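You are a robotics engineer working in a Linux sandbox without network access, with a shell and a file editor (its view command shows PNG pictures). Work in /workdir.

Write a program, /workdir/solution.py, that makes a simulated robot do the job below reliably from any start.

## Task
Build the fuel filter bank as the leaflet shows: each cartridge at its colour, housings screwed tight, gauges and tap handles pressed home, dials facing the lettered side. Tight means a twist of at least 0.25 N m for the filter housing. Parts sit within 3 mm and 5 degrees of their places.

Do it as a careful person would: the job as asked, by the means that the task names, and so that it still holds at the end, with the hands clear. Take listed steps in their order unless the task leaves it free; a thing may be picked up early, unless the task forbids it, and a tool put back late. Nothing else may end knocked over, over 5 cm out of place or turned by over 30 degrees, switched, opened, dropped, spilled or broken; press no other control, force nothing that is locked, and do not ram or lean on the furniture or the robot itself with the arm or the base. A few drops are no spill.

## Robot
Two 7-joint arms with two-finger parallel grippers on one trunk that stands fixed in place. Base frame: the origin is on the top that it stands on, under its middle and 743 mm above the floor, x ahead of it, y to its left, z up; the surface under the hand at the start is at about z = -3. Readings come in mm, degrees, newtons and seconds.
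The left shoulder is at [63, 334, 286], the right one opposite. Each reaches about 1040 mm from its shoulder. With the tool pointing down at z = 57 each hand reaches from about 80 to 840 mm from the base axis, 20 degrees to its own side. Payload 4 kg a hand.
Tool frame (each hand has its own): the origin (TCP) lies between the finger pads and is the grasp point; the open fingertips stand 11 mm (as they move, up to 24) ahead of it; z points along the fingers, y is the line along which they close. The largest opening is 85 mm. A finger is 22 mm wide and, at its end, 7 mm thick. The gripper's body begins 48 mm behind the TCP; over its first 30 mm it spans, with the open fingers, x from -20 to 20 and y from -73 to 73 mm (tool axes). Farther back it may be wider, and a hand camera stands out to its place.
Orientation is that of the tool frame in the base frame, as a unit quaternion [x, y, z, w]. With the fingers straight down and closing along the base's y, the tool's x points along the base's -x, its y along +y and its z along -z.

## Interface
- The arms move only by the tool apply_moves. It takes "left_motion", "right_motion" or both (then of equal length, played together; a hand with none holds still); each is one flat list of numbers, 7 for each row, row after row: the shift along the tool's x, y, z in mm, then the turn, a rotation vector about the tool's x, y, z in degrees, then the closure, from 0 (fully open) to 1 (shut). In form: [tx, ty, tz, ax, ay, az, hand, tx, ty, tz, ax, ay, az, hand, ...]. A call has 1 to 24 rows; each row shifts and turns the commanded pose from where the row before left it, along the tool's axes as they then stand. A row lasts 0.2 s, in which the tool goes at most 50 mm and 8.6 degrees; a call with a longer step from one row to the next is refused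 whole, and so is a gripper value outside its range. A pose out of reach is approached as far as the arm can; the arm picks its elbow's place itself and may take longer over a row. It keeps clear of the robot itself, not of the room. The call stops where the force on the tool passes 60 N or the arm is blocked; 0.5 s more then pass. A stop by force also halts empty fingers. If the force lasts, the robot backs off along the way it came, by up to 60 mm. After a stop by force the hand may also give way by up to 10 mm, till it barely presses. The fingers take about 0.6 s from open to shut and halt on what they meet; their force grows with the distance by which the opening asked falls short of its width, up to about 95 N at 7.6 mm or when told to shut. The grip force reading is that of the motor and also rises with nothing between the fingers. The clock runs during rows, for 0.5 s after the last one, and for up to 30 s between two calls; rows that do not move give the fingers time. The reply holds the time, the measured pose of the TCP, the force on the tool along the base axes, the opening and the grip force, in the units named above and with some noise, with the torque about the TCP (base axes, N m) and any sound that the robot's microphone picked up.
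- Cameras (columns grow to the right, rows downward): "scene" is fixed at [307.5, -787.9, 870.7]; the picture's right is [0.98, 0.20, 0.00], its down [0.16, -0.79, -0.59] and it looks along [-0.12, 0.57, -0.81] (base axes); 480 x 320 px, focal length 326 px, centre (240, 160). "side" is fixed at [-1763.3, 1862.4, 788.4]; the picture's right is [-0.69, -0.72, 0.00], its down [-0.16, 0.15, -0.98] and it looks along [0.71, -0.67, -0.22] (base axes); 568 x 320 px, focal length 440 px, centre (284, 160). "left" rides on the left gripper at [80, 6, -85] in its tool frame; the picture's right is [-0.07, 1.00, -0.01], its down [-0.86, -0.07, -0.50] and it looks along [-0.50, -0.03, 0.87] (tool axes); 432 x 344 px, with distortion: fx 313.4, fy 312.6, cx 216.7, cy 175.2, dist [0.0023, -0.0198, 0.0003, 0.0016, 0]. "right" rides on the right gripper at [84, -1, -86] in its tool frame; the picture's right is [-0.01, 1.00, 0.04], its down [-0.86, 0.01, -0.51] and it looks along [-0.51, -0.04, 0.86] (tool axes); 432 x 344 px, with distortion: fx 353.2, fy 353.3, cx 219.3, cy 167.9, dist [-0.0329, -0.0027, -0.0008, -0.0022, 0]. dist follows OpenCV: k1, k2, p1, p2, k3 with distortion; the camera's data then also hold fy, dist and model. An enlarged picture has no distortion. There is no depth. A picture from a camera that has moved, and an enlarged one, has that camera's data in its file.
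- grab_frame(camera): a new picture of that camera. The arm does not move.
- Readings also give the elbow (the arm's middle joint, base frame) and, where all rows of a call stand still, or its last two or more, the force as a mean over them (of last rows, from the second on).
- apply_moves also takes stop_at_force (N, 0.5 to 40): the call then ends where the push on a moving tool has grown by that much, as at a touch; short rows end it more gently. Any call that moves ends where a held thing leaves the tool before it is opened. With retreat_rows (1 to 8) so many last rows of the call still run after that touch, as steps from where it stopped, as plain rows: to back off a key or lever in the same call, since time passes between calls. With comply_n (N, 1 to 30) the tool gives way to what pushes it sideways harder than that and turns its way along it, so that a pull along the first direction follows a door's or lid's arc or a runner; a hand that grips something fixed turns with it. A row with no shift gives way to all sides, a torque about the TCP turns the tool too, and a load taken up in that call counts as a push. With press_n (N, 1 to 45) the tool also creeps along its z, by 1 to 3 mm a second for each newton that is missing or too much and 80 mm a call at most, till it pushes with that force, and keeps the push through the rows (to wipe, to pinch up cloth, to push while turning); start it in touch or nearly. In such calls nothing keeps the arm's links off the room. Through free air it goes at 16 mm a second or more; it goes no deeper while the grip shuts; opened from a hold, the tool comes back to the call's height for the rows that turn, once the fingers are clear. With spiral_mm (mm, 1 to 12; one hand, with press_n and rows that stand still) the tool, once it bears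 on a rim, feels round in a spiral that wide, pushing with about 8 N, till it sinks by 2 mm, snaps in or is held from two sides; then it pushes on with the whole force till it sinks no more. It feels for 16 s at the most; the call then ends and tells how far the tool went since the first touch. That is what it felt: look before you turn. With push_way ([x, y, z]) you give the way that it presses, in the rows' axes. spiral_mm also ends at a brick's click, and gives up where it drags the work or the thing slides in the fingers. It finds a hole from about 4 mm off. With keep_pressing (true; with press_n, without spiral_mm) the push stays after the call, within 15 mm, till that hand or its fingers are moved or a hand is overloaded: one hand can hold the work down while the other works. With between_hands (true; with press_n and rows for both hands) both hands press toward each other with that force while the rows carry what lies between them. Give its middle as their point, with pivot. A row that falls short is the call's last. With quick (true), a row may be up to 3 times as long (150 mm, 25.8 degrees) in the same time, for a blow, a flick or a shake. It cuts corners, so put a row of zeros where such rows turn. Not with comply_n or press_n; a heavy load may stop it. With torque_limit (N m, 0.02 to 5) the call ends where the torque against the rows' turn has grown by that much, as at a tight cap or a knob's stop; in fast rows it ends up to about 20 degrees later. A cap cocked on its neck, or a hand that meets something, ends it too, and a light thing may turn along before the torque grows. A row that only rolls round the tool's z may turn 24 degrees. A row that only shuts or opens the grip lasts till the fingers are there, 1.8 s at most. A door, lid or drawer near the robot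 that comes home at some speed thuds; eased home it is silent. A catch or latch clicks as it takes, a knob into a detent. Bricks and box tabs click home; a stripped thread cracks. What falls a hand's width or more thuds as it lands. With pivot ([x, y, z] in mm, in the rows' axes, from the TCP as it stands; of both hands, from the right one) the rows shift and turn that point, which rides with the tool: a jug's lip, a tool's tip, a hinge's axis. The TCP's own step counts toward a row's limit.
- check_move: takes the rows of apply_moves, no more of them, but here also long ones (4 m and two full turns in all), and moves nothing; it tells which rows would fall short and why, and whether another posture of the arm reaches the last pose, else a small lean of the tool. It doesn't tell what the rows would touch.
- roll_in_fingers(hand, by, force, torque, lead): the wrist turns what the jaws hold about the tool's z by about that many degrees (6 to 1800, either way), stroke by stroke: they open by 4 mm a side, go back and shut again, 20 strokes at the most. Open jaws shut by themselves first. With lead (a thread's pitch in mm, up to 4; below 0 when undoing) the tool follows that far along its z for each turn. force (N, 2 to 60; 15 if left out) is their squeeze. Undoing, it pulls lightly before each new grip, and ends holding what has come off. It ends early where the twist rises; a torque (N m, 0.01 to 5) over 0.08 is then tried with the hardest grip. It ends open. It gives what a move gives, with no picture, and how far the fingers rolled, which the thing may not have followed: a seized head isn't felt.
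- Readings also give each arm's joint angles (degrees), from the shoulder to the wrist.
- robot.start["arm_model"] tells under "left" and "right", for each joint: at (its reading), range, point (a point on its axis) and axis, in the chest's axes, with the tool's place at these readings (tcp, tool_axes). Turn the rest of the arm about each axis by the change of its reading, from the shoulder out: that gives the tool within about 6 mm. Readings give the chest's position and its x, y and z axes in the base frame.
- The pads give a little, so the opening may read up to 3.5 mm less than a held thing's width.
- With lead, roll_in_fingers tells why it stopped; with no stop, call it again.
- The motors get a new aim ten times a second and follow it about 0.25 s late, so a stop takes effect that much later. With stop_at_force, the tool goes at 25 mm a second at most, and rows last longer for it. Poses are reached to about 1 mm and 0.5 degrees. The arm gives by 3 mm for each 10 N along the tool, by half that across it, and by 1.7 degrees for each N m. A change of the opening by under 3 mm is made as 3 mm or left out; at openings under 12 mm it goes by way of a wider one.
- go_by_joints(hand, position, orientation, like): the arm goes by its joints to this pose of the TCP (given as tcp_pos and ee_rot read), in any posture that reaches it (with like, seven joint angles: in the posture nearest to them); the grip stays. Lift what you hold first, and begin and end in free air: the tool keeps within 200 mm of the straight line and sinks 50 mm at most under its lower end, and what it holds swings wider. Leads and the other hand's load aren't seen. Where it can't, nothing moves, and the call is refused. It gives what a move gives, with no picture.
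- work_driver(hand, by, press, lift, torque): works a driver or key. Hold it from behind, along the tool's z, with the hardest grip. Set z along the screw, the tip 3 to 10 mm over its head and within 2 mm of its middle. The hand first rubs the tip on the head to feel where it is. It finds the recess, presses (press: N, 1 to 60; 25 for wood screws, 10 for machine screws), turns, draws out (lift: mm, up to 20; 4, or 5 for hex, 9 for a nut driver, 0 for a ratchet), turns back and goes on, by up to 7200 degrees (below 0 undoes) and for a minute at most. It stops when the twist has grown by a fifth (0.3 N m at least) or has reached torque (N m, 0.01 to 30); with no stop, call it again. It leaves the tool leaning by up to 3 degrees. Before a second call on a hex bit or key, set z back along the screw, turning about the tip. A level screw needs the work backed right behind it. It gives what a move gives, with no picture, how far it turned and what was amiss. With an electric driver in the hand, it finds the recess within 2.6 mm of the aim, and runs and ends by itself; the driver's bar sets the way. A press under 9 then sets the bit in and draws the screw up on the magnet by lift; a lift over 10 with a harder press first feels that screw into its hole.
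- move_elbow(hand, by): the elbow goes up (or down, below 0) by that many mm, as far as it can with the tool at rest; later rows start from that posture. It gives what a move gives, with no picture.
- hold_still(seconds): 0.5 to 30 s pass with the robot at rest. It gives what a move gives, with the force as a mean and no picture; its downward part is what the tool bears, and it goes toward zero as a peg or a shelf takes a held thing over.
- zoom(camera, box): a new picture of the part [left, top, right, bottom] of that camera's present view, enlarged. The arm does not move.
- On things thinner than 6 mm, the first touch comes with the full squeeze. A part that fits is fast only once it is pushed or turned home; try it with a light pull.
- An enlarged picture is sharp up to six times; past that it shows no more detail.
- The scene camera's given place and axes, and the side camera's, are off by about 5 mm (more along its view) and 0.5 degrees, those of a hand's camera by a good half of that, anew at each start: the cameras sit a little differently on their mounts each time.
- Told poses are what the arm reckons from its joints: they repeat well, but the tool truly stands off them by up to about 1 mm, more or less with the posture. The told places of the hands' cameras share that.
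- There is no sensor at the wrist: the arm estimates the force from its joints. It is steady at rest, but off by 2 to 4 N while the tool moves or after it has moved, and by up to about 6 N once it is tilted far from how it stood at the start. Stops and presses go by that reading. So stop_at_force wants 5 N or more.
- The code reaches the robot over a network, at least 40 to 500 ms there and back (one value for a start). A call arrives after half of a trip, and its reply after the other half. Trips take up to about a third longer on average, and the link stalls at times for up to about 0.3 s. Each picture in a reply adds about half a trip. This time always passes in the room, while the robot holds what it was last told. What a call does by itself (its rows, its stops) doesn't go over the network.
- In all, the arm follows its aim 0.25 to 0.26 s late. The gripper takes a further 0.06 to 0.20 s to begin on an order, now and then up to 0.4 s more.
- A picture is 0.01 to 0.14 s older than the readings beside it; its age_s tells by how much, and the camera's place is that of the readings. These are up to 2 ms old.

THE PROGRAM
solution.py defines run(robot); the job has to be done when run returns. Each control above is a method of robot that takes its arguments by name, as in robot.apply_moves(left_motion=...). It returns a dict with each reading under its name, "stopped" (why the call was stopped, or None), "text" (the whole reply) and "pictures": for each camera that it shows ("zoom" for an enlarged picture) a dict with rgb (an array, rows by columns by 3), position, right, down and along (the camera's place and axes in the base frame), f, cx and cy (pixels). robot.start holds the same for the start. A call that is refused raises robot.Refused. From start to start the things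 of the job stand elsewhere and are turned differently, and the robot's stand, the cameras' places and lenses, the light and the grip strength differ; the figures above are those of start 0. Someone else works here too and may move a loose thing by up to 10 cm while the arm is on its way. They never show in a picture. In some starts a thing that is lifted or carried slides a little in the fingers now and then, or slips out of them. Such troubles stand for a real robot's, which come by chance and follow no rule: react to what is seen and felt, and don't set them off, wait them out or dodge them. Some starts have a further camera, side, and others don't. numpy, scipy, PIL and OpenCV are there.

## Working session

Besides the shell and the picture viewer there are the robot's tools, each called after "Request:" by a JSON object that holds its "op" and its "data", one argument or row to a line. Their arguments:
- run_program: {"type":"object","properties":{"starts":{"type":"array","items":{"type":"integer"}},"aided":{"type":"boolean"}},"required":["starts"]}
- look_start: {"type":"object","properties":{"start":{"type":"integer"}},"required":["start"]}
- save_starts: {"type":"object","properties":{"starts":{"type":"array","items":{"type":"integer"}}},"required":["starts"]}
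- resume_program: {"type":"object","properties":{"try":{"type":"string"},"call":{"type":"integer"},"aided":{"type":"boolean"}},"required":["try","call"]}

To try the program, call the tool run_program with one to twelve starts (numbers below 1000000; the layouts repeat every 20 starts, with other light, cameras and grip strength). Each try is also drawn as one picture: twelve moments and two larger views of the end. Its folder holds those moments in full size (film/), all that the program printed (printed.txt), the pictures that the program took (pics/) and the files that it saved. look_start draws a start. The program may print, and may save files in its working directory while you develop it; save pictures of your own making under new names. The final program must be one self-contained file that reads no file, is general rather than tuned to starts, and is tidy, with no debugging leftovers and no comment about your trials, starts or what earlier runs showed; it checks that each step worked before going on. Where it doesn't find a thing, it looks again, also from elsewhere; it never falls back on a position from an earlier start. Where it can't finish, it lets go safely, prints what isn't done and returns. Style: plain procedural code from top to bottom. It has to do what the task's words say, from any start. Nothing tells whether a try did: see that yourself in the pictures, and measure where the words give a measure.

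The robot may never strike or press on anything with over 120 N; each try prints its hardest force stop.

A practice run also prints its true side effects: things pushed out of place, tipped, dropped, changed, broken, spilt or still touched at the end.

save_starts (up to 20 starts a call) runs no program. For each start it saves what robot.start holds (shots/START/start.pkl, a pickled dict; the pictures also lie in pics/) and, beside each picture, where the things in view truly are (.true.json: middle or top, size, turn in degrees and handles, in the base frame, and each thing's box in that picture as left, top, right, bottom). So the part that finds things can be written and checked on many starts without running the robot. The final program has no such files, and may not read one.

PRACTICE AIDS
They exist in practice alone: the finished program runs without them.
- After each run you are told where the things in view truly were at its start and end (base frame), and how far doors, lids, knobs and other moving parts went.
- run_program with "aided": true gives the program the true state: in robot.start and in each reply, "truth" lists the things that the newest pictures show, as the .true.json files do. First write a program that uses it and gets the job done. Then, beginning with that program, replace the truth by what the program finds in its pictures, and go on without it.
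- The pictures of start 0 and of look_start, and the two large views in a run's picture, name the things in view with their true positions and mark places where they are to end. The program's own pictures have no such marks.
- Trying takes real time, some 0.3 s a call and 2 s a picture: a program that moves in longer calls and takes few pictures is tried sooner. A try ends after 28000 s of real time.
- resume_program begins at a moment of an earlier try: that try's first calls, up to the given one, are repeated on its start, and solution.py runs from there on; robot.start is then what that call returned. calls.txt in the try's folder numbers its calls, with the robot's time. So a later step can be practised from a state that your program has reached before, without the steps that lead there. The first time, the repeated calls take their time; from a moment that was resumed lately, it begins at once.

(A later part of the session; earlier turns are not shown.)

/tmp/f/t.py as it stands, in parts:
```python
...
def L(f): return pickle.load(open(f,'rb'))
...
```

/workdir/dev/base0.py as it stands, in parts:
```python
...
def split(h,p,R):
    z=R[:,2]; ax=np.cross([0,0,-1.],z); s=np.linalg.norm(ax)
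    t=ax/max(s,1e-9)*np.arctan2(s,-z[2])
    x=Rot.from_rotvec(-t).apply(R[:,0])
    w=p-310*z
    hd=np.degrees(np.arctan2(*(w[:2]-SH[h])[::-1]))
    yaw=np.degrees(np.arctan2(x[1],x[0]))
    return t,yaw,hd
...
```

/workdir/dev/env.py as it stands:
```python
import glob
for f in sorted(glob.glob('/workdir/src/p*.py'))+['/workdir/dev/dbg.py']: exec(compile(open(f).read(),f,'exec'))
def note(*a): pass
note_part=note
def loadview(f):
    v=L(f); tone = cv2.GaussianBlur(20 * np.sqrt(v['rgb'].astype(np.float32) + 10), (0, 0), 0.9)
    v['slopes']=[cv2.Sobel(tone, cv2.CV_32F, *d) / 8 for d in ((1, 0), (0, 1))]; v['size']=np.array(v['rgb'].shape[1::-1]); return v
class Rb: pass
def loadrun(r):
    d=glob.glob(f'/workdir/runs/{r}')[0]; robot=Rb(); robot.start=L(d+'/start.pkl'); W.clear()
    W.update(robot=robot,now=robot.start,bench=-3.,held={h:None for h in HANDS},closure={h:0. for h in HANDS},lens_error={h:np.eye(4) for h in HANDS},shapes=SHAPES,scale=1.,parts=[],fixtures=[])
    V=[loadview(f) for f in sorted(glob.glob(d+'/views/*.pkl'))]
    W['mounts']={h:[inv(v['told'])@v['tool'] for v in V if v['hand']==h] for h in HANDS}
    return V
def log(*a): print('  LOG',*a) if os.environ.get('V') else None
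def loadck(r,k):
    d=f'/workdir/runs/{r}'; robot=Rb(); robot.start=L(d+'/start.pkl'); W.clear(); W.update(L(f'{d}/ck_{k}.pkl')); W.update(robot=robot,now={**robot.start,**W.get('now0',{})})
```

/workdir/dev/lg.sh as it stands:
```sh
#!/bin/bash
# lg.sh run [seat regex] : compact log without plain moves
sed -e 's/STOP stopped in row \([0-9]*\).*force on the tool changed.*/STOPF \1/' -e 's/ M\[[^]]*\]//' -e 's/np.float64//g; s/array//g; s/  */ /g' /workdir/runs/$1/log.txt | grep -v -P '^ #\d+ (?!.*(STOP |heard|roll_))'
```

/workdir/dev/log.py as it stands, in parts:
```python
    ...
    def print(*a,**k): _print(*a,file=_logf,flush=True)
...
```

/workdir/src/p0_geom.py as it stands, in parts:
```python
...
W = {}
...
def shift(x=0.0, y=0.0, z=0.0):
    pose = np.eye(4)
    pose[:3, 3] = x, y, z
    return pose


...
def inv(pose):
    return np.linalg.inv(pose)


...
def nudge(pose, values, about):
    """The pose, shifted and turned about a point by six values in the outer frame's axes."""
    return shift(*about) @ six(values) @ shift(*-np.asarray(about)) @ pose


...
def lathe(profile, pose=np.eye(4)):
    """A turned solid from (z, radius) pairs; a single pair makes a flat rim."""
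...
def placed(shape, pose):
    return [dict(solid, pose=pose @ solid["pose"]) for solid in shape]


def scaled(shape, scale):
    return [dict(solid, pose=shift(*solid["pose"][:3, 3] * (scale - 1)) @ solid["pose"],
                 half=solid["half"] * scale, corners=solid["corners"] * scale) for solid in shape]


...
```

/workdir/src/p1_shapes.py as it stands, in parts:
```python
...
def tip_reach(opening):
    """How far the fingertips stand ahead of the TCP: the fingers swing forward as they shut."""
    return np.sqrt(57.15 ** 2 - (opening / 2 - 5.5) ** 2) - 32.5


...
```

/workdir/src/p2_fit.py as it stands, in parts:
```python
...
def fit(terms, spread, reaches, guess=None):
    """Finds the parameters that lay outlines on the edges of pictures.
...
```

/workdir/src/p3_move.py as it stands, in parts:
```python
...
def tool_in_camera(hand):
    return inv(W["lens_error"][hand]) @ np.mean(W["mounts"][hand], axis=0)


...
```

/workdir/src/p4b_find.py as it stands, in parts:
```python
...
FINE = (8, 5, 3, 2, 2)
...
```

```bash
cd /workdir && bash dev/lg.sh 022_start32 | grep -v "LOG still" | sed -n '/SEAT 9/,/SEAT 12/p' | cut -c1-200
```

```text
SEAT 9 ('plug', None) wall 1624
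CHECKPOINT 9 call 402
 LOG PLAN ('plug', None) left 9 [ 191. -212. 13.] {'width': (14.3), 'open': (30.3), 'tilt': 0, 'spin': 165, 'top': 1}
 LOG confirm plug [ 191. -212. 13.] [0.75, 0.84] [-0.2 -0.3 -0.7] [-2. -2. -0.]
 FIT in hand [-0.07 0.09 -0.49 -0.09 -0.02 0. ] [0.81 0.81]
 FIT in hand [-0.01 0.03 0.13 -0.05 -0.3 -0. ] [0.78 0.78]
 FIT seat [-0.01 -0.2 -0.04] [0.75]
 FIT seat [ 0.01 0.01 -0. ] [1.]
 LOG lowered plug [ 0.5 -0. 0.3]
 LOG pushed plug [ 1.5 -1.6 -0.5]
 LOG on seat plug [ 0.4 -0.3 -1.4] [ 1. 0.1 -0.1] 0.96
 LOG touched plug [ 0.3 -0.6 -0.9]
 LOG felt plug [ 1.3 -2.3 -1.2]
SEAT 10 ('plug', None) wall 1697
CHECKPOINT 10 call 445
 LOG PLAN ('plug', None) right 9 [ 467. -246. 13.] {'width': (14.3), 'open': (30.3), 'tilt': 0, 'spin': 60, 'top': 1}
 LOG confirm plug [ 467. -246. 13.] [0.71, 0.81, 0.8, 0.81, 0.81, 0.8] [-0.2 -0.4 -0.5] [-2. 0. -0.]
 FIT in hand [-0.08 0.09 0.04 0.02 -0.68 0.01] [0.86 0.86]
 FIT in hand [-4.52 -0.01 4.36 -0.05 4.48 0.01] [0.45 0.73]
 FIT in hand [-0.24 -0.01 0.33 0.01 0.5 0. ] [0.68 0.68]
 FIT seat [ 0.73 -0.65 -0.04] [0.75]
 FIT seat [-0.14 0.01 0.01] [0.6]
 LOG lowered plug [0.6 0.3 7.2]
 LOG pushed plug [4.1 2.9 4.8]
 LOG on seat plug [0.6 0.2 1.6] [ 0. -0. 0.] 0.48
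 LOG on seat plug [ 0.1 0.4 -1.4] [ 0. -0.1 -0. ] 0.14
 LOG on seat plug [-1.7 0.5 -1.6] [-0.2 -0.2 0.1] 0.36
Setback with a plug: the plug is not on its seat.
 LOG candidate ('plug', None) [280. 29. 47.] 0.43
 LOG confirm plug [280. 29. 47.] [0.1, 0.13, 0.09, 0.04, 0.14, 0.04, 0.07, 0.08] [1.4 0. 3.3] [24. 1. 1.]
 LOG confirm plug [280. 29. 47.] [0.0, -0.01, -0.01, -0.08, -0.08, -0.05, -0.08, -0.08] [-0. -0.5 -0. ] [0. 0. 0.]
 LOG candidate ('plug', None) [280. 29. 48.] 0.42
 LOG confirm plug [280. 29. 48.] [0.12, 0.11, 0.03, 0.05, 0.03, -0.03, -0.02, 0.06] [-0.1 -4.3 -0. ] [ 0. -0. -0.]
 LOG confirm plug [280. 29. 48.] [0.0, -0.01, -0.01, -0.08, -0.07, -0.07, -0.08, -0.08] [1.4 0.6 0. ] [-0. 0. 0.]
 LOG candidate ('plug', None) [ 271. -212. 47.] 0.41
 LOG confirm plug [ 271. -212. 47.] [0.32, 0.34, 0.17, 0.27, 0.13, 0.29, 0.18, 0.21] [ 3.8 -1.4 -0.1] [-0. -0. -7.]
 LOG confirm plug [ 271. -212. 47.] [0.26, 0.24, 0.2, 0.21, 0.18, 0.12, 0.21, 0.09] [ 1.4 1.4 -0. ] [ 0. -0. -3.]
 LOG candidate ('plug', None) [245. 60. 47.] 0.4
 LOG confirm plug [245. 60. 47.] [0.27, 0.29, 0.27, 0.15, 0.24, 0.32, 0.2, 0.06] [ 2.1 -0.6 2.8] [-17. 7. -1.]
 LOG confirm plug [245. 60. 47.] [0.21, 0.26, 0.16, 0.2, 0.08, 0.08, 0.17, 0.12] [ 0.5 1.4 -0.1] [ 0. 0. -9.]
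 LOG candidate ('plug', None) [246. 60. 47.] 0.4
 LOG candidate ('plug', None) [245. 59. 48.] 0.39
 LOG candidate ('plug', None) [309. 34. 47.] 0.38
 LOG candidate ('plug', None) [ 270. -215. 47.] 0.36
 LOG candidate ('plug', None) [259. 55. 48.] 0.34
 LOG candidate ('plug', None) [ 265. -212. 48.] 0.31
 LOG candidate ('plug', None) [320. -77. 48.] 0.3
 LOG candidate ('plug', None) [245. 59. 48.] 0.29
 LOG candidate ('plug', None) [ 277. -214. 48.] 0.21
 LOG candidate ('plug', None) [ 262. -150. 48.] 0.26
 LOG candidate ('plug', None) [ 267. -217. 48.] 0.25
 LOG candidate ('plug', None) [ 306. -116. 47.] 0.24
 LOG candidate ('plug', None) [253. -9. 48.] 0.22
 LOG candidate ('plug', None) [252. -12. 48.] 0.22
 LOG candidate ('plug', None) [ 268. -140. 48.] 0.2
 LOG candidate ('plug', None) [ 309. -116. 47.] 0.19
 LOG candidate ('plug', None) [253. -44. 48.] 0.18
 LOG candidate ('plug', None) [ 309. -118. 47.] 0.17
 LOG candidate ('plug', None) [ 309. -116. 48.] 0.17
 LOG candidate ('plug', None) [ 267. -138. 48.] 0.13
 LOG candidate ('plug', None) [ 276. -216. 48.] 0.13
 LOG candidate ('plug', None) [250. -4. 48.] 0.4
 LOG confirm plug [250. -4. 48.] [0.1, 0.09, 0.09, 0.02, -0.06, 0.03, 0.1, 0.01] [-3.5 -0.4 0.1] [-0. -0. 0.]
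 LOG confirm plug [250. -4. 48.] [0.75, 0.68, 0.8, 0.71, -0.08, 0.49, 0.42, 0.69] [ 1.7 3. -0. ] [-0. 0. 8.]
 LOG PLAN ('plug', None) left 10 [ 188. -305. 13.] {'width': (14.3), 'open': (30.3), 'tilt': 0, 'spin': 180, 'top': 1}
 LOG confirm plug [ 188. -305. 13.] [0.75, 0.86] [-0.4 -0.1 -1.1] [-1. -2. 0.]
 FIT in hand [-0.33 0.05 -0.48 -0.09 -0.44 0.01] [0.78 0.78]
 FIT in hand [-0.11 0. 0.2 -0.04 -0.29 0.01] [0.78 0.78]
 FIT seat [-0.08 -0.37 0.07] [0.72]
 FIT seat [-0. 0.04 -0. ] [0.09]
 LOG lowered plug [-0.1 -0.7 36.2]
 FIT in hand [ 0.07 -0.02 -0.1 0.06 0.26 0.01] [0.47 0.76]
 FIT in hand [-0.12 0.01 0.19 -0.07 -0.25 0.02] [0.72 0.72]
 FIT seat [-0.04 -0.52 0.07] [0.78]
 FIT seat [-0.01 -0. 0. ] [0.1]
 LOG lowered plug [ 0. -0.4 35.1]
 FIT in hand [ 0.12 -0. -0.2 0.08 0.23 0.02] [0.48 0.79]
 FIT in hand [-0.19 0.01 0.32 -0.04 -0.27 0.01] [0.76 0.76]
 FIT seat [-0.13 -0.2 0.05] [0.71]
 FIT seat [-0.03 0.01 0. ] [0.2]
 LOG lowered plug [-0.7 -1. 32.5]
 FIT in hand [ 0.21 -0. -0.32 0.02 0.26 -0. ] [0.54 0.77]
Setback with a plug: the plug does not go into its seat.
 LOG PLAN ('plug', None) right 10 [426. -24. 13.] {'width': (14.3), 'open': (30.3), 'tilt': 0, 'spin': 90, 'top': 1}
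 LOG confirm plug [426. -24. 13.] [0.84, 0.82, 0.83, 0.82, 0.83, 0.82] [-1. 0. -0.4] [-0. -0. 0.]
 FIT in hand [ 0.42 0.11 -0.68 -0.01 0.11 -0.01] [0.69 0.69]
 FIT in hand [-4.69 0.08 4.61 0.05 6.44 0.01] [0.5 0.75]
 FIT in hand [ 0.45 -0.07 -0.56 0.06 -0.66 0.03] [0.65 0.65]
 FIT seat [ 0.51 -0.23 -0. ] [0.67]
 FIT seat [-0.13 0.03 0.01] [0.5]
 LOG lowered plug [1. 0.7 8.2]
 LOG pushed plug [3.9 3.1 7.2]
 FIT in hand [-0.82 -0.06 -0.28 0.09 0.29 0.05] [0.64 0.64]
 FIT in hand [ 0.03 0.04 -0.07 -0.02 0.36 -0.03] [0.64 0.64]
 FIT seat [ 0.44 -0.31 0.01] [0.69]
 FIT seat [-0.12 0.05 0.01] [0.53]
 LOG lowered plug [0.1 0.9 7.6]
 LOG pushed plug [4.1 2.7 7.5]
 FIT in hand [-0.04 -0.02 -0.11 0.04 0.26 0.03] [0.61 0.61]
 FIT in hand [ 0.18 0.07 -0.31 -0.02 0.15 -0.05] [0.63 0.63]
 FIT seat [ 0.32 -0.27 0.02] [0.66]
 FIT seat [-0.13 0.04 0.01] [0.51]
 LOG lowered plug [-0.4 0.4 8.1]
 LOG pushed plug [3.5 2.1 7.8]
 FIT in hand [-0.05 -0.02 -0.06 -0.12 0.36 0.03] [0.68 0.68]
Setback with a plug: the plug does not go into its seat.
 LOG PLAN ('plug', None) right 7 [425. -25. 11.] {'width': (14.3), 'open': (30.3), 'tilt': 0, 'spin': 0, 'top': 1}
 LOG confirm plug [425. -25. 11.] [0.77, 0.76, 0.75, 0.75, 0.76, 0.75] [-0.1 -2.7 -0.1] [-0. -0. -0.]
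 FIT in hand [ 0.74 0.07 -2.04 0.07 -0.46 0.01] [0.86 0.86]
 FIT in hand [-5.05 0.05 5.4 0.05 5.57 0.02] [0.54 0.75]
 FIT in hand [ 0.17 -0.08 -0.19 0.05 -0.11 0.05] [0.67 0.67]
 FIT seat [ 0.29 -0.29 0.03] [0.69]
 FIT seat [-0.15 0.05 0.01] [0.54]
 LOG lowered plug [ 0.3 -0.6 7.4]
 LOG pushed plug [3.8 1.9 6.7]
 FIT in hand [-0.02 -0.02 -0.63 -0.09 0.15 0.02] [0.65 0.65]
 FIT in hand [-0.04 0.03 0.08 -0.07 0.07 -0.01] [0.66 0.66]
 FIT seat [ 0.37 -0.42 0.02] [0.72]
 FIT seat [-0.13 0.04 0.01] [0.54]
 LOG lowered plug [1.1 0.2 7.5]
 LOG pushed plug [4.3 2. 6.8]
 FIT in hand [-0.07 -0.01 -0.1 -0.08 0.08 0.02] [0.65 0.65]
 FIT in hand [-0.06 -0.03 0.06 -0. 0.17 0.02] [0.68 0.68]
 FIT seat [ 0.37 -0.19 0.01] [0.7]
 FIT seat [-0.14 0.03 0.01] [0.52]
 LOG lowered plug [1. 0.4 7.4]
 LOG pushed plug [4.4 2.7 6.9]
 FIT in hand [-0.04 -0.01 0. 0. 0.01 0.02] [0.64 0.64]
Setback with a plug: the plug does not go into its seat.
 LOG PLAN ('plug', None) right 10 [425. -25. 12.] {'width': (14.3), 'open': (30.3), 'tilt': 0, 'spin': 15, 'top': 1}
 LOG confirm plug [425. -25. 12.] [0.75, 0.77, 0.77, 0.77, 0.77, 0.77] [-2.1 0. 1. ] [-2. -1. 0.]
 FIT in hand [ 0.05 0. 0.3 0.02 -0.49 0. ] [0.78 0.78]
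 FIT in hand [-3.95 0.2 3.55 -0.1 7.79 0.03] [0.54 0.76]
 FIT in hand [ 0.25 -0.04 -0.35 -0.08 -0.58 0.03] [0.63 0.63]
 FIT seat [ 0.38 -0.43 0.02] [0.71]
 FIT seat [-0.13 0.02 0.01] [0.52]
 LOG lowered plug [ 0.2 0.5 -0.3]
 LOG pushed plug [ 0.3 1.5 -3.2]
 LOG on seat plug [ 0.3 -0.4 -0.6] [1. 0.1 0. ] 0.82
 LOG touched plug [ 0.6 0.5 -0.9]
 LOG felt plug [ 1.7 2.2 -1.3]
SEAT 11 ('plug', None) wall 2630
CHECKPOINT 11 call 906
 LOG PLAN ('plug', None) left 172 [251. -1. 48.] {'width': (31.2), 'open': (47.2), 'tilt': 120, 'spin': 90, 'top': 0, 'rank': 0.0}
 LOG confirm plug [251. -1. 48.] [0.25, 0.19, 0.19, 0.24, 0.16, 0.14, 0.06, 0.23] [-0.2 -1.3 -0.1] [-0. -0. 2.]
Setback with a plug: a part is no longer where it was.
 LOG candidate ('plug', None) [388. -84. 13.] 0.76
 LOG PLAN ('plug', None) right 9 [388. -84. 13.] {'width': (14.3), 'open': (30.3), 'tilt': 0, 'spin': 75, 'top': 1}
 LOG confirm plug [388. -84. 13.] [0.79, 0.88] [ 0.3 -0.2 -0.6] [-2. -1. 0.]
 FIT in hand [ 0.19 -0. -0.1 -0.08 -0.3 0.01] [0.86 0.86]
 FIT in hand [-0.12 0.02 0.31 0.11 -1.11 0.02] [0.75 0.75]
 FIT seat [ 0.27 -0.16 -0.11] [0.71]
 FIT seat [-0.13 -0.09 0.01] [0.78]
 LOG lowered plug [-0.1 0.1 1. ]
 LOG pushed plug [ 0.5 0.8 -0.4]
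 LOG on seat plug [ 0.7 0.2 -0.5] [ 1.3 -0.1 0.1] 0.95
 LOG touched plug [ 0.1 0.1 -0.7]
 LOG felt plug [ 0.7 0.9 -1.3]
SEAT 12 ('housing', None) wall 2761
```

```bash
cd /workdir && ls runs/022_start32/fits | awk '$1>="0445" && $1<="0500"' | tr '\n' ' '; cat dev/mont.py; cd runs/022_start32/fits; python3 /workdir/dev/mont.py /tmp/m.png 3 0.6 0 $(ls | awk '$1>="0445" && $1<="0490"' | head -9)
```

```text
0451_confirm.png 0459_036_inhand.png 0464_037_inhand.png 0467_038_inhand.png 0467_039_seat.png 0467_040_seat.png 0478_onseat.png 0482_onseat.png 0485_onseat.png 0497_confirm.png import sys
from PIL import Image, ImageDraw
# mont.py out cols scale rot files...
out,cols,sc,rot=sys.argv[1],int(sys.argv[2]),float(sys.argv[3]),int(sys.argv[4])
fs=sys.argv[5:]
ims=[Image.open(f).convert('RGB').rotate(rot,expand=True) for f in fs]
ims=[i.resize((int(i.width*sc),int(i.height*sc)),Image.LANCZOS) for i in ims]
w=max(i.width for i in ims);h=max(i.height for i in ims)
W=Image.new('RGB',(w*cols,h*((len(ims)+cols-1)//cols)))
for k,i in enumerate(ims):
    ImageDraw.Draw(i).text((2,2),fs[k].split('/')[-1][:-4],fill=(255,255,0))
    W.paste(i,((k%cols)*w,(k//cols)*h))
W.save(out)
```

View /tmp/m.png

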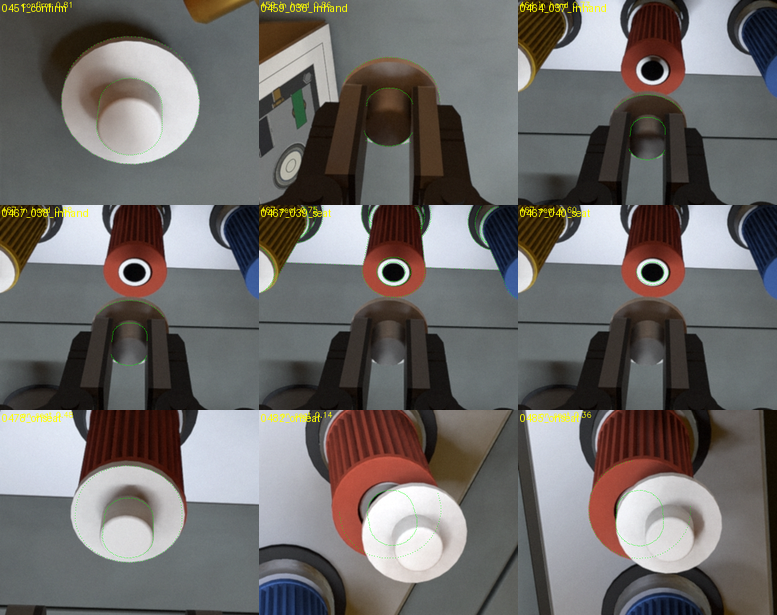

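```bash
cd /workdir/runs/022_start32/fits; python3 /workdir/dev/mont.py /tmp/m.png 2 1.5 0 0459_036_inhand.png 0464_037_inhand.png 0467_038_inhand.png 0478_onseat.png; sed -n '/#452 /,/#480 /p' ../log.txt | cut -c1-220; cat /workdir/dev/dbg.py
```

```text
   #452 t952.4 apply r {'stop_at_force': 8} p[466.8, -243.4, 70.0] F[0.4, -1.3, 1.0] M[0.28, -0.11, -0.12] w30.0 g0.0  
   #453 t954.4 apply r {'stop_at_force': 8} p[466.4, -245.6, 40.6] F[0.2, -1.3, 0.6] M[0.18, -0.02, -0.06] w30.0 g0.0  
   #454 t955.5 apply r  p[466.5, -245.5, 41.0] F[0.2, -1.3, 0.5] M[0.18, -0.03, -0.07] w30.0 g0.0  
   #455 t956.9 hold_ r {'seconds': 0.5} p[466.5, -245.5, 40.9] F[0.1, -1.2, 0.6] M[0.17, -0.04, -0.05] w30.0 g0.1  
   #456 t958.9 apply r  p[466.5, -245.4, 40.9] F[0.2, -1.2, 0.6] M[0.15, -0.03, -0.05] w14.0 g25.8  
   #457 t961.3 apply r  p[467.2, -245.0, 140.4] F[-0.1, 0.2, -0.7] M[0.05, -0.06, -0.04] w14.0 g25.6  
   #458 t962.8 hold_ r {'seconds': 0.5} p[466.7, -245.4, 140.5] F[0.0, 0.2, -0.4] M[-0.01, -0.15, -0.09] w14.0 g25.0  
  FIT in hand [-0.08  0.09  0.04  0.02 -0.68  0.01] [0.86 0.86]
   #460 t967.0 go_by l  p[370.3, 313.3, 325.8] F[-0.4, -1.7, -0.5] M[0.48, -0.11, -0.02] w0.0 g67.5  
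   #461 t970.9 go_by l  p[187.1, 480.0, 399.9] F[0.6, -0.2, -1.4] M[0.26, 0.02, -0.07] w0.0 g67.4  
   #462 t975.3 go_by r  p[286.8, -74.7, 191.7] F[0.1, -0.9, 0.5] M[0.2, -0.06, 0.0] w14.0 g31.6  
   #463 t976.7 hold_ r {'seconds': 0.5} p[287.1, -74.7, 191.7] F[0.0, -0.9, 0.5] M[0.23, -0.07, 0.01] w14.0 g32.0  
  FIT in hand [-4.52 -0.01  4.36 -0.05  4.48  0.01] [0.45 0.73]
   #465 t979.5 go_by r  p[293.4, -74.1, 195.8] F[-0.9, -0.8, -0.3] M[0.16, -0.11, -0.1] w14.0 g31.8  
   #466 t980.9 hold_ r {'seconds': 0.5} p[293.3, -74.0, 195.9] F[-0.9, -0.8, -0.3] M[0.14, -0.1, -0.1] w14.0 g31.9  
  FIT in hand [-0.24 -0.01  0.33  0.01  0.5   0.  ] [0.68 0.68]
  FIT seat [ 0.73 -0.65 -0.04] [0.75]
  FIT seat [-0.14  0.01  0.01] [0.6]
   #468 t985.0 apply r {'stop_at_force': 8} p[294.6, -75.0, 163.9] F[0.2, -0.6, 0.8] M[0.24, 0.04, -0.08] w14.0 g32.2  
   #469 t986.1 apply r  p[294.8, -74.9, 163.9] F[0.1, -0.8, 1.1] M[0.28, 0.04, -0.06] w14.0 g32.1  
   #470 t987.5 hold_ r {'seconds': 0.5} p[294.8, -74.9, 163.9] F[0.2, -0.7, 1.2] M[0.25, 0.05, -0.06] w14.0 g31.6  
   #471 t990.0 apply r {'stop_at_force': 8} p[294.9, -74.8, 157.1] F[0.2, -0.8, 3.1] M[-0.02, 0.03, -0.02] w14.0 g31.3  
   #472 t991.5 apply r {'stop_at_force': 8} p[295.2, -74.5, 157.1] F[-0.1, -1.1, 0.0] M[0.12, 0.0, -0.07] w14.0 g30.9 STOP stopped in row 3 (right hand): the force on the tool changed by as much as was asked; the command
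  LOG lowered plug [0.6 0.3 7.2]
   #473 t992.9 hold_ r {'seconds': 0.5} p[295.4, -74.5, 157.1] F[-0.1, -1.0, 0.1] M[0.1, 0.0, -0.07] w14.0 g31.8  
   #474 t994.9 apply r {'press_n': 45, 'push_way': [0.07192332022773315, 0.003026833115796386, 0.9974055716150317]} p[298.7, -71.9, 154.7] F[-1.1, -3.9, 42.9] M[-0.16, -0.04, -0.1] w14.4 g32.8  
  LOG pushed plug [4.1 2.9 4.8]
   #475 t997.1 apply r  p[298.9, -71.6, 154.9] F[-0.6, -1.1, 0.6] M[0.15, -0.09, -0.09] w26.8 g0.1  
   #476 t999.2 apply r  p[302.7, -72.2, 213.5] F[-1.5, -1.1, -0.2] M[0.09, -0.25, -0.05] w26.8 g0.1  
   #477 t1000.6 hold_ r {'seconds': 0.5} p[302.5, -72.1, 213.0] F[-1.5, -1.1, -0.2] M[0.1, -0.27, -0.05] w26.8 g0.0  
  LOG on seat plug [0.6 0.2 1.6] [ 0. -0.  0.] 0.48
   #479 t1007.9 go_by r  p[241.2, -55.2, 318.4] F[-0.1, -0.9, 0.0] M[0.21, 0.0, 0.0] w26.8 g0.1  
   #480 t1009.5 apply r  p[241.2, -55.3, 318.1] F[-0.2, -1.0, -0.1] M[0.25, -0.1, 0.01] w85.2 g0.0  
import pickle, json, sys, os, time
from PIL import Image
np.set_printoptions(precision=2,suppress=True,linewidth=200)
def L(f): return pickle.load(open(f,'rb'))
def draw(view,items,sc=1,label=''):
    im=cv2.resize(view['rgb'],None,fx=sc,fy=sc,interpolation=cv2.INTER_CUBIC)
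    for k,(shape,pose,screens) in enumerate(items):
        p,n=outline(shape,pose,view,screens)
        for u in pixels(view,apply(pose,p)):
            x,y=np.round((u+.5)*sc-.5).astype(int); im[y,x]=[(0,255,0),(255,0,255),(0,255,255)][k%3]
    if label: cv2.putText(im,label,(2,12),0,.42,(255,255,0))
    return im
def sheet(ims,cols,name):
    h=max(i.shape[0] for i in ims); w=max(i.shape[1] for i in ims)
    A=np.zeros((h*((len(ims)+cols-1)//cols),w*cols,3),np.uint8)
    for k,i in enumerate(ims): A[k//cols*h:k//cols*h+i.shape[0],k%cols*w:k%cols*w+i.shape[1]]=i
    Image.fromarray(A).save(name)
def shapefit(terms,spread,reaches,guess=None):
    """terms: (shape_fn(values), view, where(values), screens); shape may vary with the values"""
    from scipy.spatial import cKDTree
    spread=np.asarray(spread,float); values=np.zeros(len(spread)) if guess is None else np.array(guess,float)
    for reach in reaches:
        SL,M,Wt,sh=[],[],[],[]; cache={}
        for fn,view,where,screens in terms:
            if fn not in cache: cache[fn]=[corners_of(fn(values+st)) for st in np.vstack([0*spread,np.diag(spread)*1e-3])]
            CS=cache[fn]
            pose=where(values); shape=fn(values); pts,nr=outline(shape,pose,view,screens)
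            if len(pts)<8: sh.append(0); continue
            # express each point by two corners of a hull side
            A=[];B=[];o=0
            for s in shape:
                uv=pixels(view,apply(pose@s['pose'],s['corners'])); f=cv2.convexHull(uv.astype('f'),returnPoints=False)[:,0]
                A+=list(f+o);B+=list(np.roll(f,-1)+o);o+=len(uv)
            A=np.array(A);B=np.array(B);C=CS[0];d=C[B]-C[A]
            t=np.clip(((pts[:,None]-C[A])*d).sum(-1)/((d*d).sum(-1)+1e-9),0,1)
            k=norm(C[A]+t[...,None]*d-pts[:,None]).argmin(1); t=t[np.arange(len(k)),k][:,None]; a,b=A[k],B[k]
            uv=pixels(view,apply(pose,pts)); miss,w=nearest_edges(view,uv,nr,reach)
            f=lambda C,v: pixels(view,apply(where(v),C[a]*(1-t)+C[b]*t))
            u0=f(C,values)
            SL.append(np.array([((f(C2,values+st)-u0)*nr).sum(-1) for C2,st in zip(CS[1:],np.diag(spread)*1e-3)]).T*1e3); M.append(miss); Wt.append(w)
            sh.append((round(float(np.mean((w>.25)&(abs(miss)<1.5))),2),round(float(np.median(abs(miss[w>.25]))),2)))
        sl,miss,w=np.vstack(SL),np.concatenate(M),np.concatenate(Wt); ch=0*spread
        for _ in range(6):
            tr=.2*w/(1+((miss-sl@ch)/(.25*reach))**2); ch=np.linalg.solve((sl.T*tr)@sl+np.eye(len(spread)),(sl.T*tr)@miss-values/spread)
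        values=values+ch*spread
    return values,sh
def six(v): return shift(*v[:3])@turn(*v[3:6])
def toolpose(r,h):
    T=shift(*r[h+'_tcp_pos']); T[:3,:3]=Rotation.from_quat(r[h+'_ee_rot']).as_matrix(); return T
```

View /tmp/m.png

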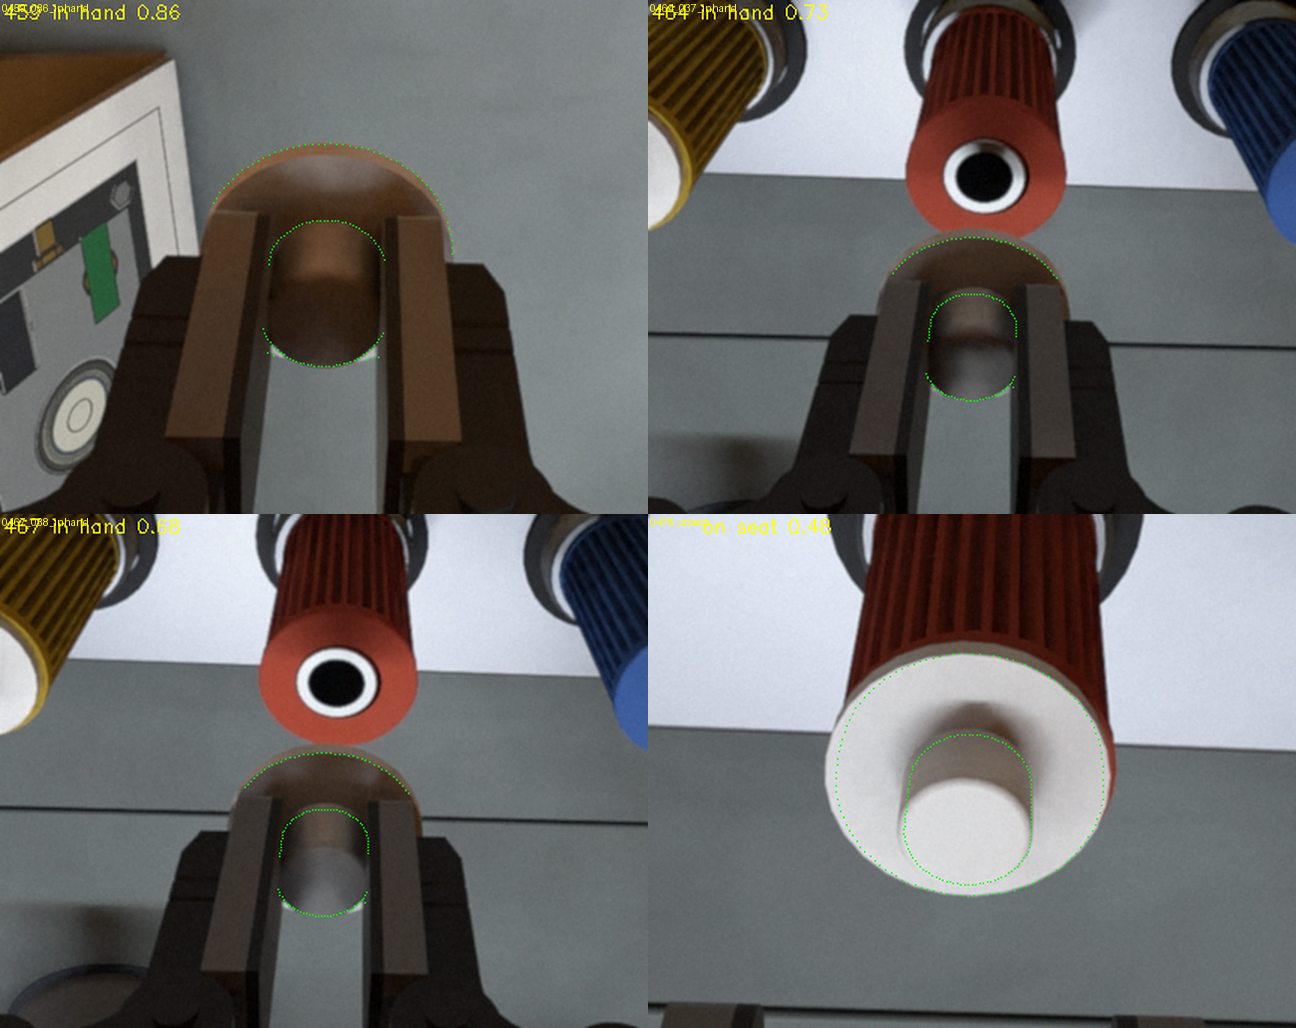

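```bash
cd /workdir; sed -n '/SEAT 0/,/SEAT 3/p' runs/022_start21/log.txt | grep -v "LOG still" | sed -e 's/STOP stopped in row \([0-9]*\).*force on the tool changed.*/STOPF \1/' -e 's/ M\[[^]]*\]//; s/np.float64//g; s/  */ /g' | grep -B7 -A4 "ring depth" | cut -c1-170; ls runs/022_start21/fits | tr '\n' ' '; grep -n -B3 "250.  -4.  48.\] \[0.75" runs/022_start32/log.txt | cut -c1-100
```

```text
 LOG confirm ring [ 222. -542. 13.] [0.97] [-0.3 0.4 -0. ] [0. 0. 0.]
 #128 t387.3 apply r {'stop_at_force': 8} p[205.1, -556.0, 65.8] F[-1.0, 2.0, 2.5] w13.1 g0.6 
 #129 t389.7 apply r {'stop_at_force': 8} p[205.0, -555.9, 36.0] F[-1.5, 0.9, 3.8] w13.1 g0.2 
 #130 t390.9 apply r p[205.1, -556.1, 36.1] F[-1.5, 0.9, 3.8] w13.1 g0.3 
 #131 t392.4 hold_ r {'seconds': 0.5} p[205.1, -556.1, 36.0] F[-1.6, 0.9, 3.8] w13.1 g0.1 
 #132 t394.2 apply r {'stop_at_force': 8} p[205.0, -556.1, 35.2] F[-1.2, 1.0, 3.3] w13.1 g0.1 STOPF 4
 #133 t395.4 apply r p[205.0, -556.2, 35.2] F[-1.1, 1.0, 3.1] w13.1 g0.1 
 LOG ring depth [-0.1 0.1 -0.8]
 #134 t396.8 apply r p[205.1, -556.3, 35.2] F[-0.9, 1.2, 6.4] w7.2 g74.9 
 #135 t399.2 apply r p[204.8, -556.3, 134.8] F[0.6, 1.5, 0.1] w7.2 g74.7 
 #136 t400.6 hold_ r {'seconds': 0.5} p[204.9, -556.3, 134.7] F[0.5, 1.3, 0.4] w7.2 g74.6 
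 FIT in hand [-0.63 -0.27 0.64 -0.36 -0.05 0.1 ] [0.9 0.9]
--
 LOG confirm ring [ 242. -398. 13.] [0.97] [-2. -0.8 -0.5] [ 0. -0. 0.]
 #160 t460.9 apply l {'stop_at_force': 8} p[236.2, -374.9, 64.7] F[0.8, -2.3, 0.2] w13.1 g0.1 
 #161 t463.1 apply l {'stop_at_force': 8} p[236.7, -375.5, 34.7] F[-0.7, -1.9, 0.0] w13.1 g0.0 
 #162 t464.2 apply l p[236.7, -375.6, 35.2] F[-0.7, -2.1, 0.1] w13.1 g0.0 
 #163 t465.7 hold_ l {'seconds': 0.5} p[236.7, -375.5, 35.1] F[-0.7, -2.0, 0.1] w13.1 g0.0 
 #164 t467.5 apply l {'stop_at_force': 8} p[236.8, -376.6, 34.3] F[0.3, 0.2, 3.7] w13.1 g0.0 
 #165 t468.7 apply l p[236.8, -376.4, 34.4] F[0.4, -0.3, 2.9] w13.1 g0.0 
 LOG ring depth [ 0.1 -0.7 -0.9]
 #166 t470.1 apply l p[236.9, -375.7, 34.8] F[0.5, -2.8, 1.6] w7.6 g71.0 
 #167 t472.6 apply l p[236.7, -375.5, 133.6] F[-0.1, -2.5, -0.7] w7.6 g71.1 
 #168 t474.1 hold_ l {'seconds': 0.5} p[236.7, -375.6, 133.6] F[1.1, -1.7, -0.6] w7.6 g70.8 
 FIT in hand [-0.16 -0.03 0.1 -0.83 -0.94 0.01] [0.89 0.89]
--
 #189 t515.6 apply r {'stop_at_force': 8} p[250.1, -472.0, 35.9] F[1.0, 2.3, 0.2] w12.7 g0.0 
 #190 t516.9 apply r p[250.2, -472.1, 36.1] F[0.9, 2.3, 0.3] w12.7 g0.0 
 #191 t518.4 hold_ r {'seconds': 0.5} p[250.2, -472.1, 36.1] F[0.8, 2.3, 0.3] w12.7 g0.0 
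 #192 t519.6 apply r p[250.5, -472.2, 35.8] F[-0.3, 3.3, 2.7] w12.7 g0.1 
 #193 t521.1 hold_ r {'seconds': 0.5} p[250.5, -472.2, 35.8] F[-0.2, 3.4, 2.6] w12.7 g0.1 
 #194 t523.3 apply r {'stop_at_force': 8} p[251.5, -472.5, 35.6] F[1.2, 2.5, -0.3] w12.7 g0.1 STOPF 4
 #195 t524.5 apply r p[250.5, -472.0, 35.8] F[1.6, 2.5, 2.3] w12.7 g0.0 
 LOG ring depth [-0. 0.3 0.2]
 #196 t525.9 apply r p[249.9, -471.3, 35.7] F[0.3, 1.8, -0.9] w7.6 g68.9 
 #197 t528.3 apply r p[251.0, -472.9, 135.4] F[0.1, 1.2, -1.3] w7.6 g75.2 
 #198 t529.8 hold_ r {'seconds': 0.5} p[250.8, -472.9, 134.9] F[0.2, 1.2, -1.1] w7.6 g75.1 
 FIT in hand [-1.15 -0.06 0.03 -0.05 -0.44 0.16] [0.9 0.9]
0089_001_calibrate.png 0096_confirm.png 0099_confirm.png 0102_confirm.png 0105_confirm.png 0109_confirm.png 0112_confirm.png 0115_confirm.png 0118_confirm.png 0121_confirm.png 0127_confirm.png 0137_002_inhand.png 0141_003_inhand.png 0141_004_seat.png 0150_onseat.png 0159_confirm.png 0169_005_inhand.png 0172_006_inhand.png 0172_007_seat.png 0181_onseat.png 0187_confirm.png 0199_008_inhand.png 0204_009_inhand.png 0204_010_seat.png 0213_onseat.png 0218_confirm.png 0228_confirm.png 0234_confirm.png 0247_confirm.png 0257_011_inhand.png 0260_012_inhand.png 0260_013_seat.png 0270_onseat.png 0276_confirm.png 0288_014_inhand.png 0291_015_inhand.png 0291_016_seat.png 0303_onseat.png 0310_confirm.png 0318_017_inhand.png 0328_confirm.png 0338_018_inhand.png 750-  LOG confirm plug [250.  -4.  48.] [0.1, 0.09, 0.09, 0.02, -0.06, 0.03, 0.1, 0.01] [-3.5 -0.4  
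751-   #676 t1483.7 go_by r  p[292.5, 6.7, 250.0] F[-1.9, -0.9, 0.9] M[0.12, -0.25, -0.05] w85.2 g0.
752-   #677 t1485.1 hold_ r {'seconds': 0.5} p[292.2, 6.9, 249.8] F[-1.8, -1.0, 0.9] M[0.11, -0.25, 
753:  LOG confirm plug [250.  -4.  48.] [0.75, 0.68, 0.8, 0.71, -0.08, 0.49, 0.42, 0.69] [ 1.7  3.  
```

```bash
cd /workdir; grep -H "FIT in hand" runs/02[02]*/log.txt | python3 -c "
import sys,re
import numpy as np
for l in sys.stdin:
    a=re.findall(r'\[([^]]*)\]',l); v=np.array(a[0].split(),float); s=np.array(a[1].split(),float)
    if np.abs(v[:3]).max()>2.2 or abs(v[4])>5 or s[0]<.6: print(l.split('/')[1],v,s)
"; grep -h "FIT in hand" runs/02[02]*/log.txt | wc -l
```

```text
020_start0 [-0.96  0.04  2.37  0.21 -3.28 -0.52] [0.85 0.85]
020_start0 [ 0.22  0.11 -0.22 -0.03 -0.26  0.06] [0.56 0.56]
020_start21 [ 0.48  0.04 -0.4   0.1  -3.22 -0.  ] [0.42 0.73]
020_start21 [ 0.13  0.15 -2.41  0.02 -1.35  0.23] [0.91 0.91]
020_start21 [ 0.79 -0.25  1.17 -0.47  1.64 -0.25] [0.48 0.48]
020_start23 [-1.86  0.09  3.78 -0.43  0.76 -0.02] [0.71 0.71]
020_start23 [ 2.55 -0.06 -5.48  0.13 -1.16 -0.01] [0.71 0.71]
020_start23 [ 0.02  0.09 -2.38 -0.03 -1.54  0.36] [0.93 0.93]
020_start24 [ 0.56  0.09 -1.13  0.12 -2.61 -0.02] [0.54 0.79]
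020_start24 [-0.36  0.07  0.61  0.01  1.13  0.  ] [0.45 0.78]
020_start24 [-1.7   0.08  3.35 -0.4   0.31  0.  ] [0.71 0.71]
020_start24 [ 0.8  -0.01 -3.49  0.07  0.08  0.01] [0.86 0.86]
022_start28 [-2.48  0.12  1.06 -0.13  2.33  0.01] [0.62 0.62]
022_start28 [ 0.12  0.02 -0.09  0.06 -0.88  0.02] [0.54 0.87]
022_start28 [ 0.87  0.37 -2.21 -0.09  0.81 -0.03] [0.9 0.9]
022_start32 [-4.52 -0.01  4.36 -0.05  4.48  0.01] [0.45 0.73]
022_start32 [ 0.07 -0.02 -0.1   0.06  0.26  0.01] [0.47 0.76]
022_start32 [ 0.12 -0.   -0.2   0.08  0.23  0.02] [0.48 0.79]
022_start32 [ 0.21 -0.   -0.32  0.02  0.26 -0.  ] [0.54 0.77]
022_start32 [-4.69  0.08  4.61  0.05  6.44  0.01] [0.5  0.75]
022_start32 [-5.05  0.05  5.4   0.05  5.57  0.02] [0.54 0.75]
022_start32 [-3.95  0.2   3.55 -0.1   7.79  0.03] [0.54 0.76]
022_start32 [-2.91 -0.04  4.23  0.08 -2.91 -0.25] [0.68 0.83]
022_start32 [-0.87 -0.04  2.29 -1.5  -0.95  0.43] [0.83 0.83]
425
```

```bash
cd /workdir; cat > dev/t_hand.py <<'EOF'
exec(open('/workdir/dev/env.py').read())
import re
def cases(r):
    d=f'/workdir/runs/{r}'; out=[]; part=None
    for f in sorted(os.listdir(d+'/fits')):
        n=f[:4]
        if f.endswith('confirm.png') and os.path.exists(f'{d}/views/{n}.part'):
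            part,pose=L(f'{d}/views/{n}.part'); hand=L(f'{d}/views/{n}.pkl')['hand']; ih=None; k=0
        if f.endswith('inhand.png') and part:
            v=loadview(f'{d}/views/{n}.pkl')
            if v['hand']!=hand: part=None; continue
            if ih is None: ih=inv(shift(z=-100)@v['tool'])@pose
            if k<2: out.append((n,k,part['kind'],ih.copy(),v))
            k+=1
    return out
if __name__=='__main__':
  for r in sys.argv[2:]:
    loadck(r,0)
    base=W['shapes']['plug']; s=W['scale']
    alt=base+scaled([lathe([(14.9,15.3)])],s); alt2=alt+scaled([lathe([(24.8,6.6)])],s)
    for n,k,kind,ih,v in cases(r):
        if kind!=sys.argv[1]: continue
        hand=v['hand']; pads=(0,0,tip_reach(v['opening'])-6); ih[1,3]=0; o=''
        for shape in (base,alt,alt2):
          for reaches in ((16,12)+FINE,FINE):
            term=(shape,v,lambda x: tool_in_camera(hand)@nudge(ih,x,pads),placed(v['fingers'],tool_in_camera(hand)))
            x,(sh,)=fit([term],(1.5,.4,2,1,3,1),reaches)
            foot=nudge(ih,x,pads)[:3,3]-ih[:3,3]
            o+=f' |{foot[0]:5.1f}{foot[2]:5.1f} {sh:.2f}'
        print(r[-2:],n,k,o)
EOF
python3 dev/t_hand.py plug 022_start32 022_start28 020_start0 020_start21 020_start22 020_start23 020_start24
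```

```text
32 0419 0  |  0.1 -0.5 0.83 |  0.1 -0.5 0.83 | -0.1 -0.6 0.62 | -0.1 -0.6 0.62 | -0.1 -0.6 0.62 | -0.1 -0.6 0.62
32 0423 1  | -0.1 -0.3 0.79 | -0.1 -0.3 0.78 | -0.0 -0.5 0.68 | -0.0 -0.5 0.68 | -0.0 -0.5 0.68 | -0.0 -0.5 0.68
32 0459 0  | -0.4  0.3 0.88 | -0.4  0.3 0.88 | -0.3  0.3 0.70 | -0.3  0.3 0.71 | -0.3  0.3 0.70 | -0.3  0.3 0.71
32 0464 1  | -0.7  0.5 0.44 | -0.4  0.3 0.83 | -0.6  0.1 0.75 | -0.6  0.1 0.75 | -0.6  0.1 0.75 | -0.6  0.1 0.75
32 0696 0  | -0.4 -0.6 0.79 | -0.4 -0.6 0.79 | -0.3 -0.7 0.62 | -0.3 -0.7 0.62 | -0.3 -0.7 0.62 | -0.3 -0.7 0.62
32 0699 1  | -0.6 -0.5 0.77 | -0.6 -0.5 0.76 | -0.5 -0.6 0.64 | -0.5 -0.6 0.64 | -0.5 -0.6 0.64 | -0.5 -0.6 0.64
32 0748 0  | -0.2 -1.1 0.72 | -0.2 -1.2 0.71 | -0.6 -1.7 0.69 | -0.5 -1.6 0.68 | -0.6 -1.7 0.69 | -0.5 -1.6 0.68
32 0751 1  | -0.5 -0.6 0.80 | -0.5 -0.6 0.80 | -1.2 -1.0 0.78 | -1.2 -1.0 0.78 | -1.2 -1.0 0.78 | -1.2 -1.0 0.78
32 0812 0  |  0.2 -2.1 0.83 |  0.2 -2.1 0.83 | -0.5 -2.3 0.81 | -0.4 -2.3 0.81 | -0.5 -2.3 0.81 | -0.4 -2.3 0.81
32 0815 1  | -0.4 -1.3 0.91 | -0.4 -1.3 0.92 | -1.0 -1.6 0.84 | -1.0 -1.6 0.84 | -1.0 -1.6 0.84 | -1.0 -1.6 0.84
32 0882 0  |  0.1  0.1 0.79 |  0.1  0.1 0.79 |  0.2  0.1 0.66 | -0.5 -0.3 0.66 |  0.2  0.1 0.66 | -0.5 -0.3 0.66
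32 0885 1  | -0.8  0.9 0.49 | -0.0  0.0 0.80 | -0.1 -0.1 0.74 | -0.1 -0.1 0.73 | -0.1 -0.1 0.74 | -0.1 -0.1 0.73
32 0941 0  | -0.0 -0.5 0.87 | -0.0 -0.5 0.87 |  0.1 -0.6 0.69 | -0.1 -0.5 0.63 |  0.1 -0.6 0.69 | -0.1 -0.5 0.63
32 0944 1  | -0.5 -0.2 0.84 | -0.5 -0.2 0.84 | -0.6 -0.3 0.73 | -0.6 -0.3 0.75 | -0.6 -0.3 0.73 | -0.6 -0.3 0.75
28 0410 0  | -0.8  1.3 0.63 |  0.4 -0.1 0.90 |  0.5 -0.2 0.77 |  0.5 -0.2 0.77 |  0.5 -0.2 0.77 |  0.5 -0.2 0.77
28 0413 1  |  0.4  0.0 0.89 |  0.4  0.0 0.88 |  0.4 -0.1 0.80 |  0.4 -0.1 0.80 |  0.4 -0.1 0.80 |  0.4 -0.1 0.80
28 0453 0  | -0.0 -0.7 0.85 | -0.0 -0.7 0.85 | -0.1 -0.8 0.66 | -0.1 -0.8 0.66 | -0.1 -0.8 0.66 | -0.1 -0.8 0.66
28 0457 1  | -0.1 -0.2 0.82 | -0.1 -0.2 0.82 | -0.4 -0.3 0.70 | -0.3 -0.3 0.70 | -0.4 -0.3 0.70 | -0.3 -0.3 0.70
28 0493 0  | -0.8 -0.6 0.92 | -0.8 -0.6 0.92 | -1.8 -0.8 0.88 | -1.8 -0.8 0.88 | -1.8 -0.8 0.88 | -1.8 -0.8 0.88
28 0496 1  | -1.4 -2.1 0.55 | -0.6 -0.7 0.88 | -1.6 -0.8 0.92 | -1.6 -0.8 0.92 | -1.6 -0.8 0.92 | -1.6 -0.8 0.92
```

```bash
cd /workdir; python3 dev/mont.py /tmp/m.png 3 1 0 runs/022_start21/fits/0228_confirm.png runs/022_start32/fits/0678_confirm.png runs/022_start21/fits/0218_confirm.png; grep -h "LOG confirm" runs/02[02]*/log.txt | python3 -c "
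import sys,re,collections
import numpy as np
D=collections.defaultdict(list)
for l in sys.stdin:
    a=re.findall(r'\[([^]]*)\]',l); D[l.split()[2]].append(max(map(float,a[1].split(','))))
for k,v in D.items(): print(k,' '.join('%d'%round(100*x) for x in sorted(v) if x>.35))
"
```

```text
housing 69 72 74 75 75 75 75 76 76 76 76 76 76 77 77 78 78 79 79 79 79 80 80 81 81 82 82 82 82 83 83 84 85 85 86 87 88 88 88 89 89 89 92
tube 36 37 38 38 40 41 64 73 76 78 80 80 81 82 82 83 84 84 85 85 85 86 86 86 86 87 87 87 87 87 87 87 87 88 88 89 89 90 90 90 90 91 91 91 92 92 92 93 94 94 95 95 98
handle 69 76 78 80 81 82 84 85 86 86 86 87 87 88 90 90 93 94 96 96 97 98 99
gauge 49 56 57 58 60 71 75 78 78 78 81 81 84 87 87 87 88 89 90 90 91
ring 95 95 96 96 97 97 97 97 97 97 97 97 97 98 98 98 98 98 98 99 99 100 100 100
cartridge 92 95 95 95 95 95 96 96 96 96 97 97 97 97 97 98 99 99 99 99 99
plug 56 66 72 72 73 73 74 74 74 75 77 77 78 79 80 80 81 81 83 83 84 84 84 85 85 86 87 88 90 90
```

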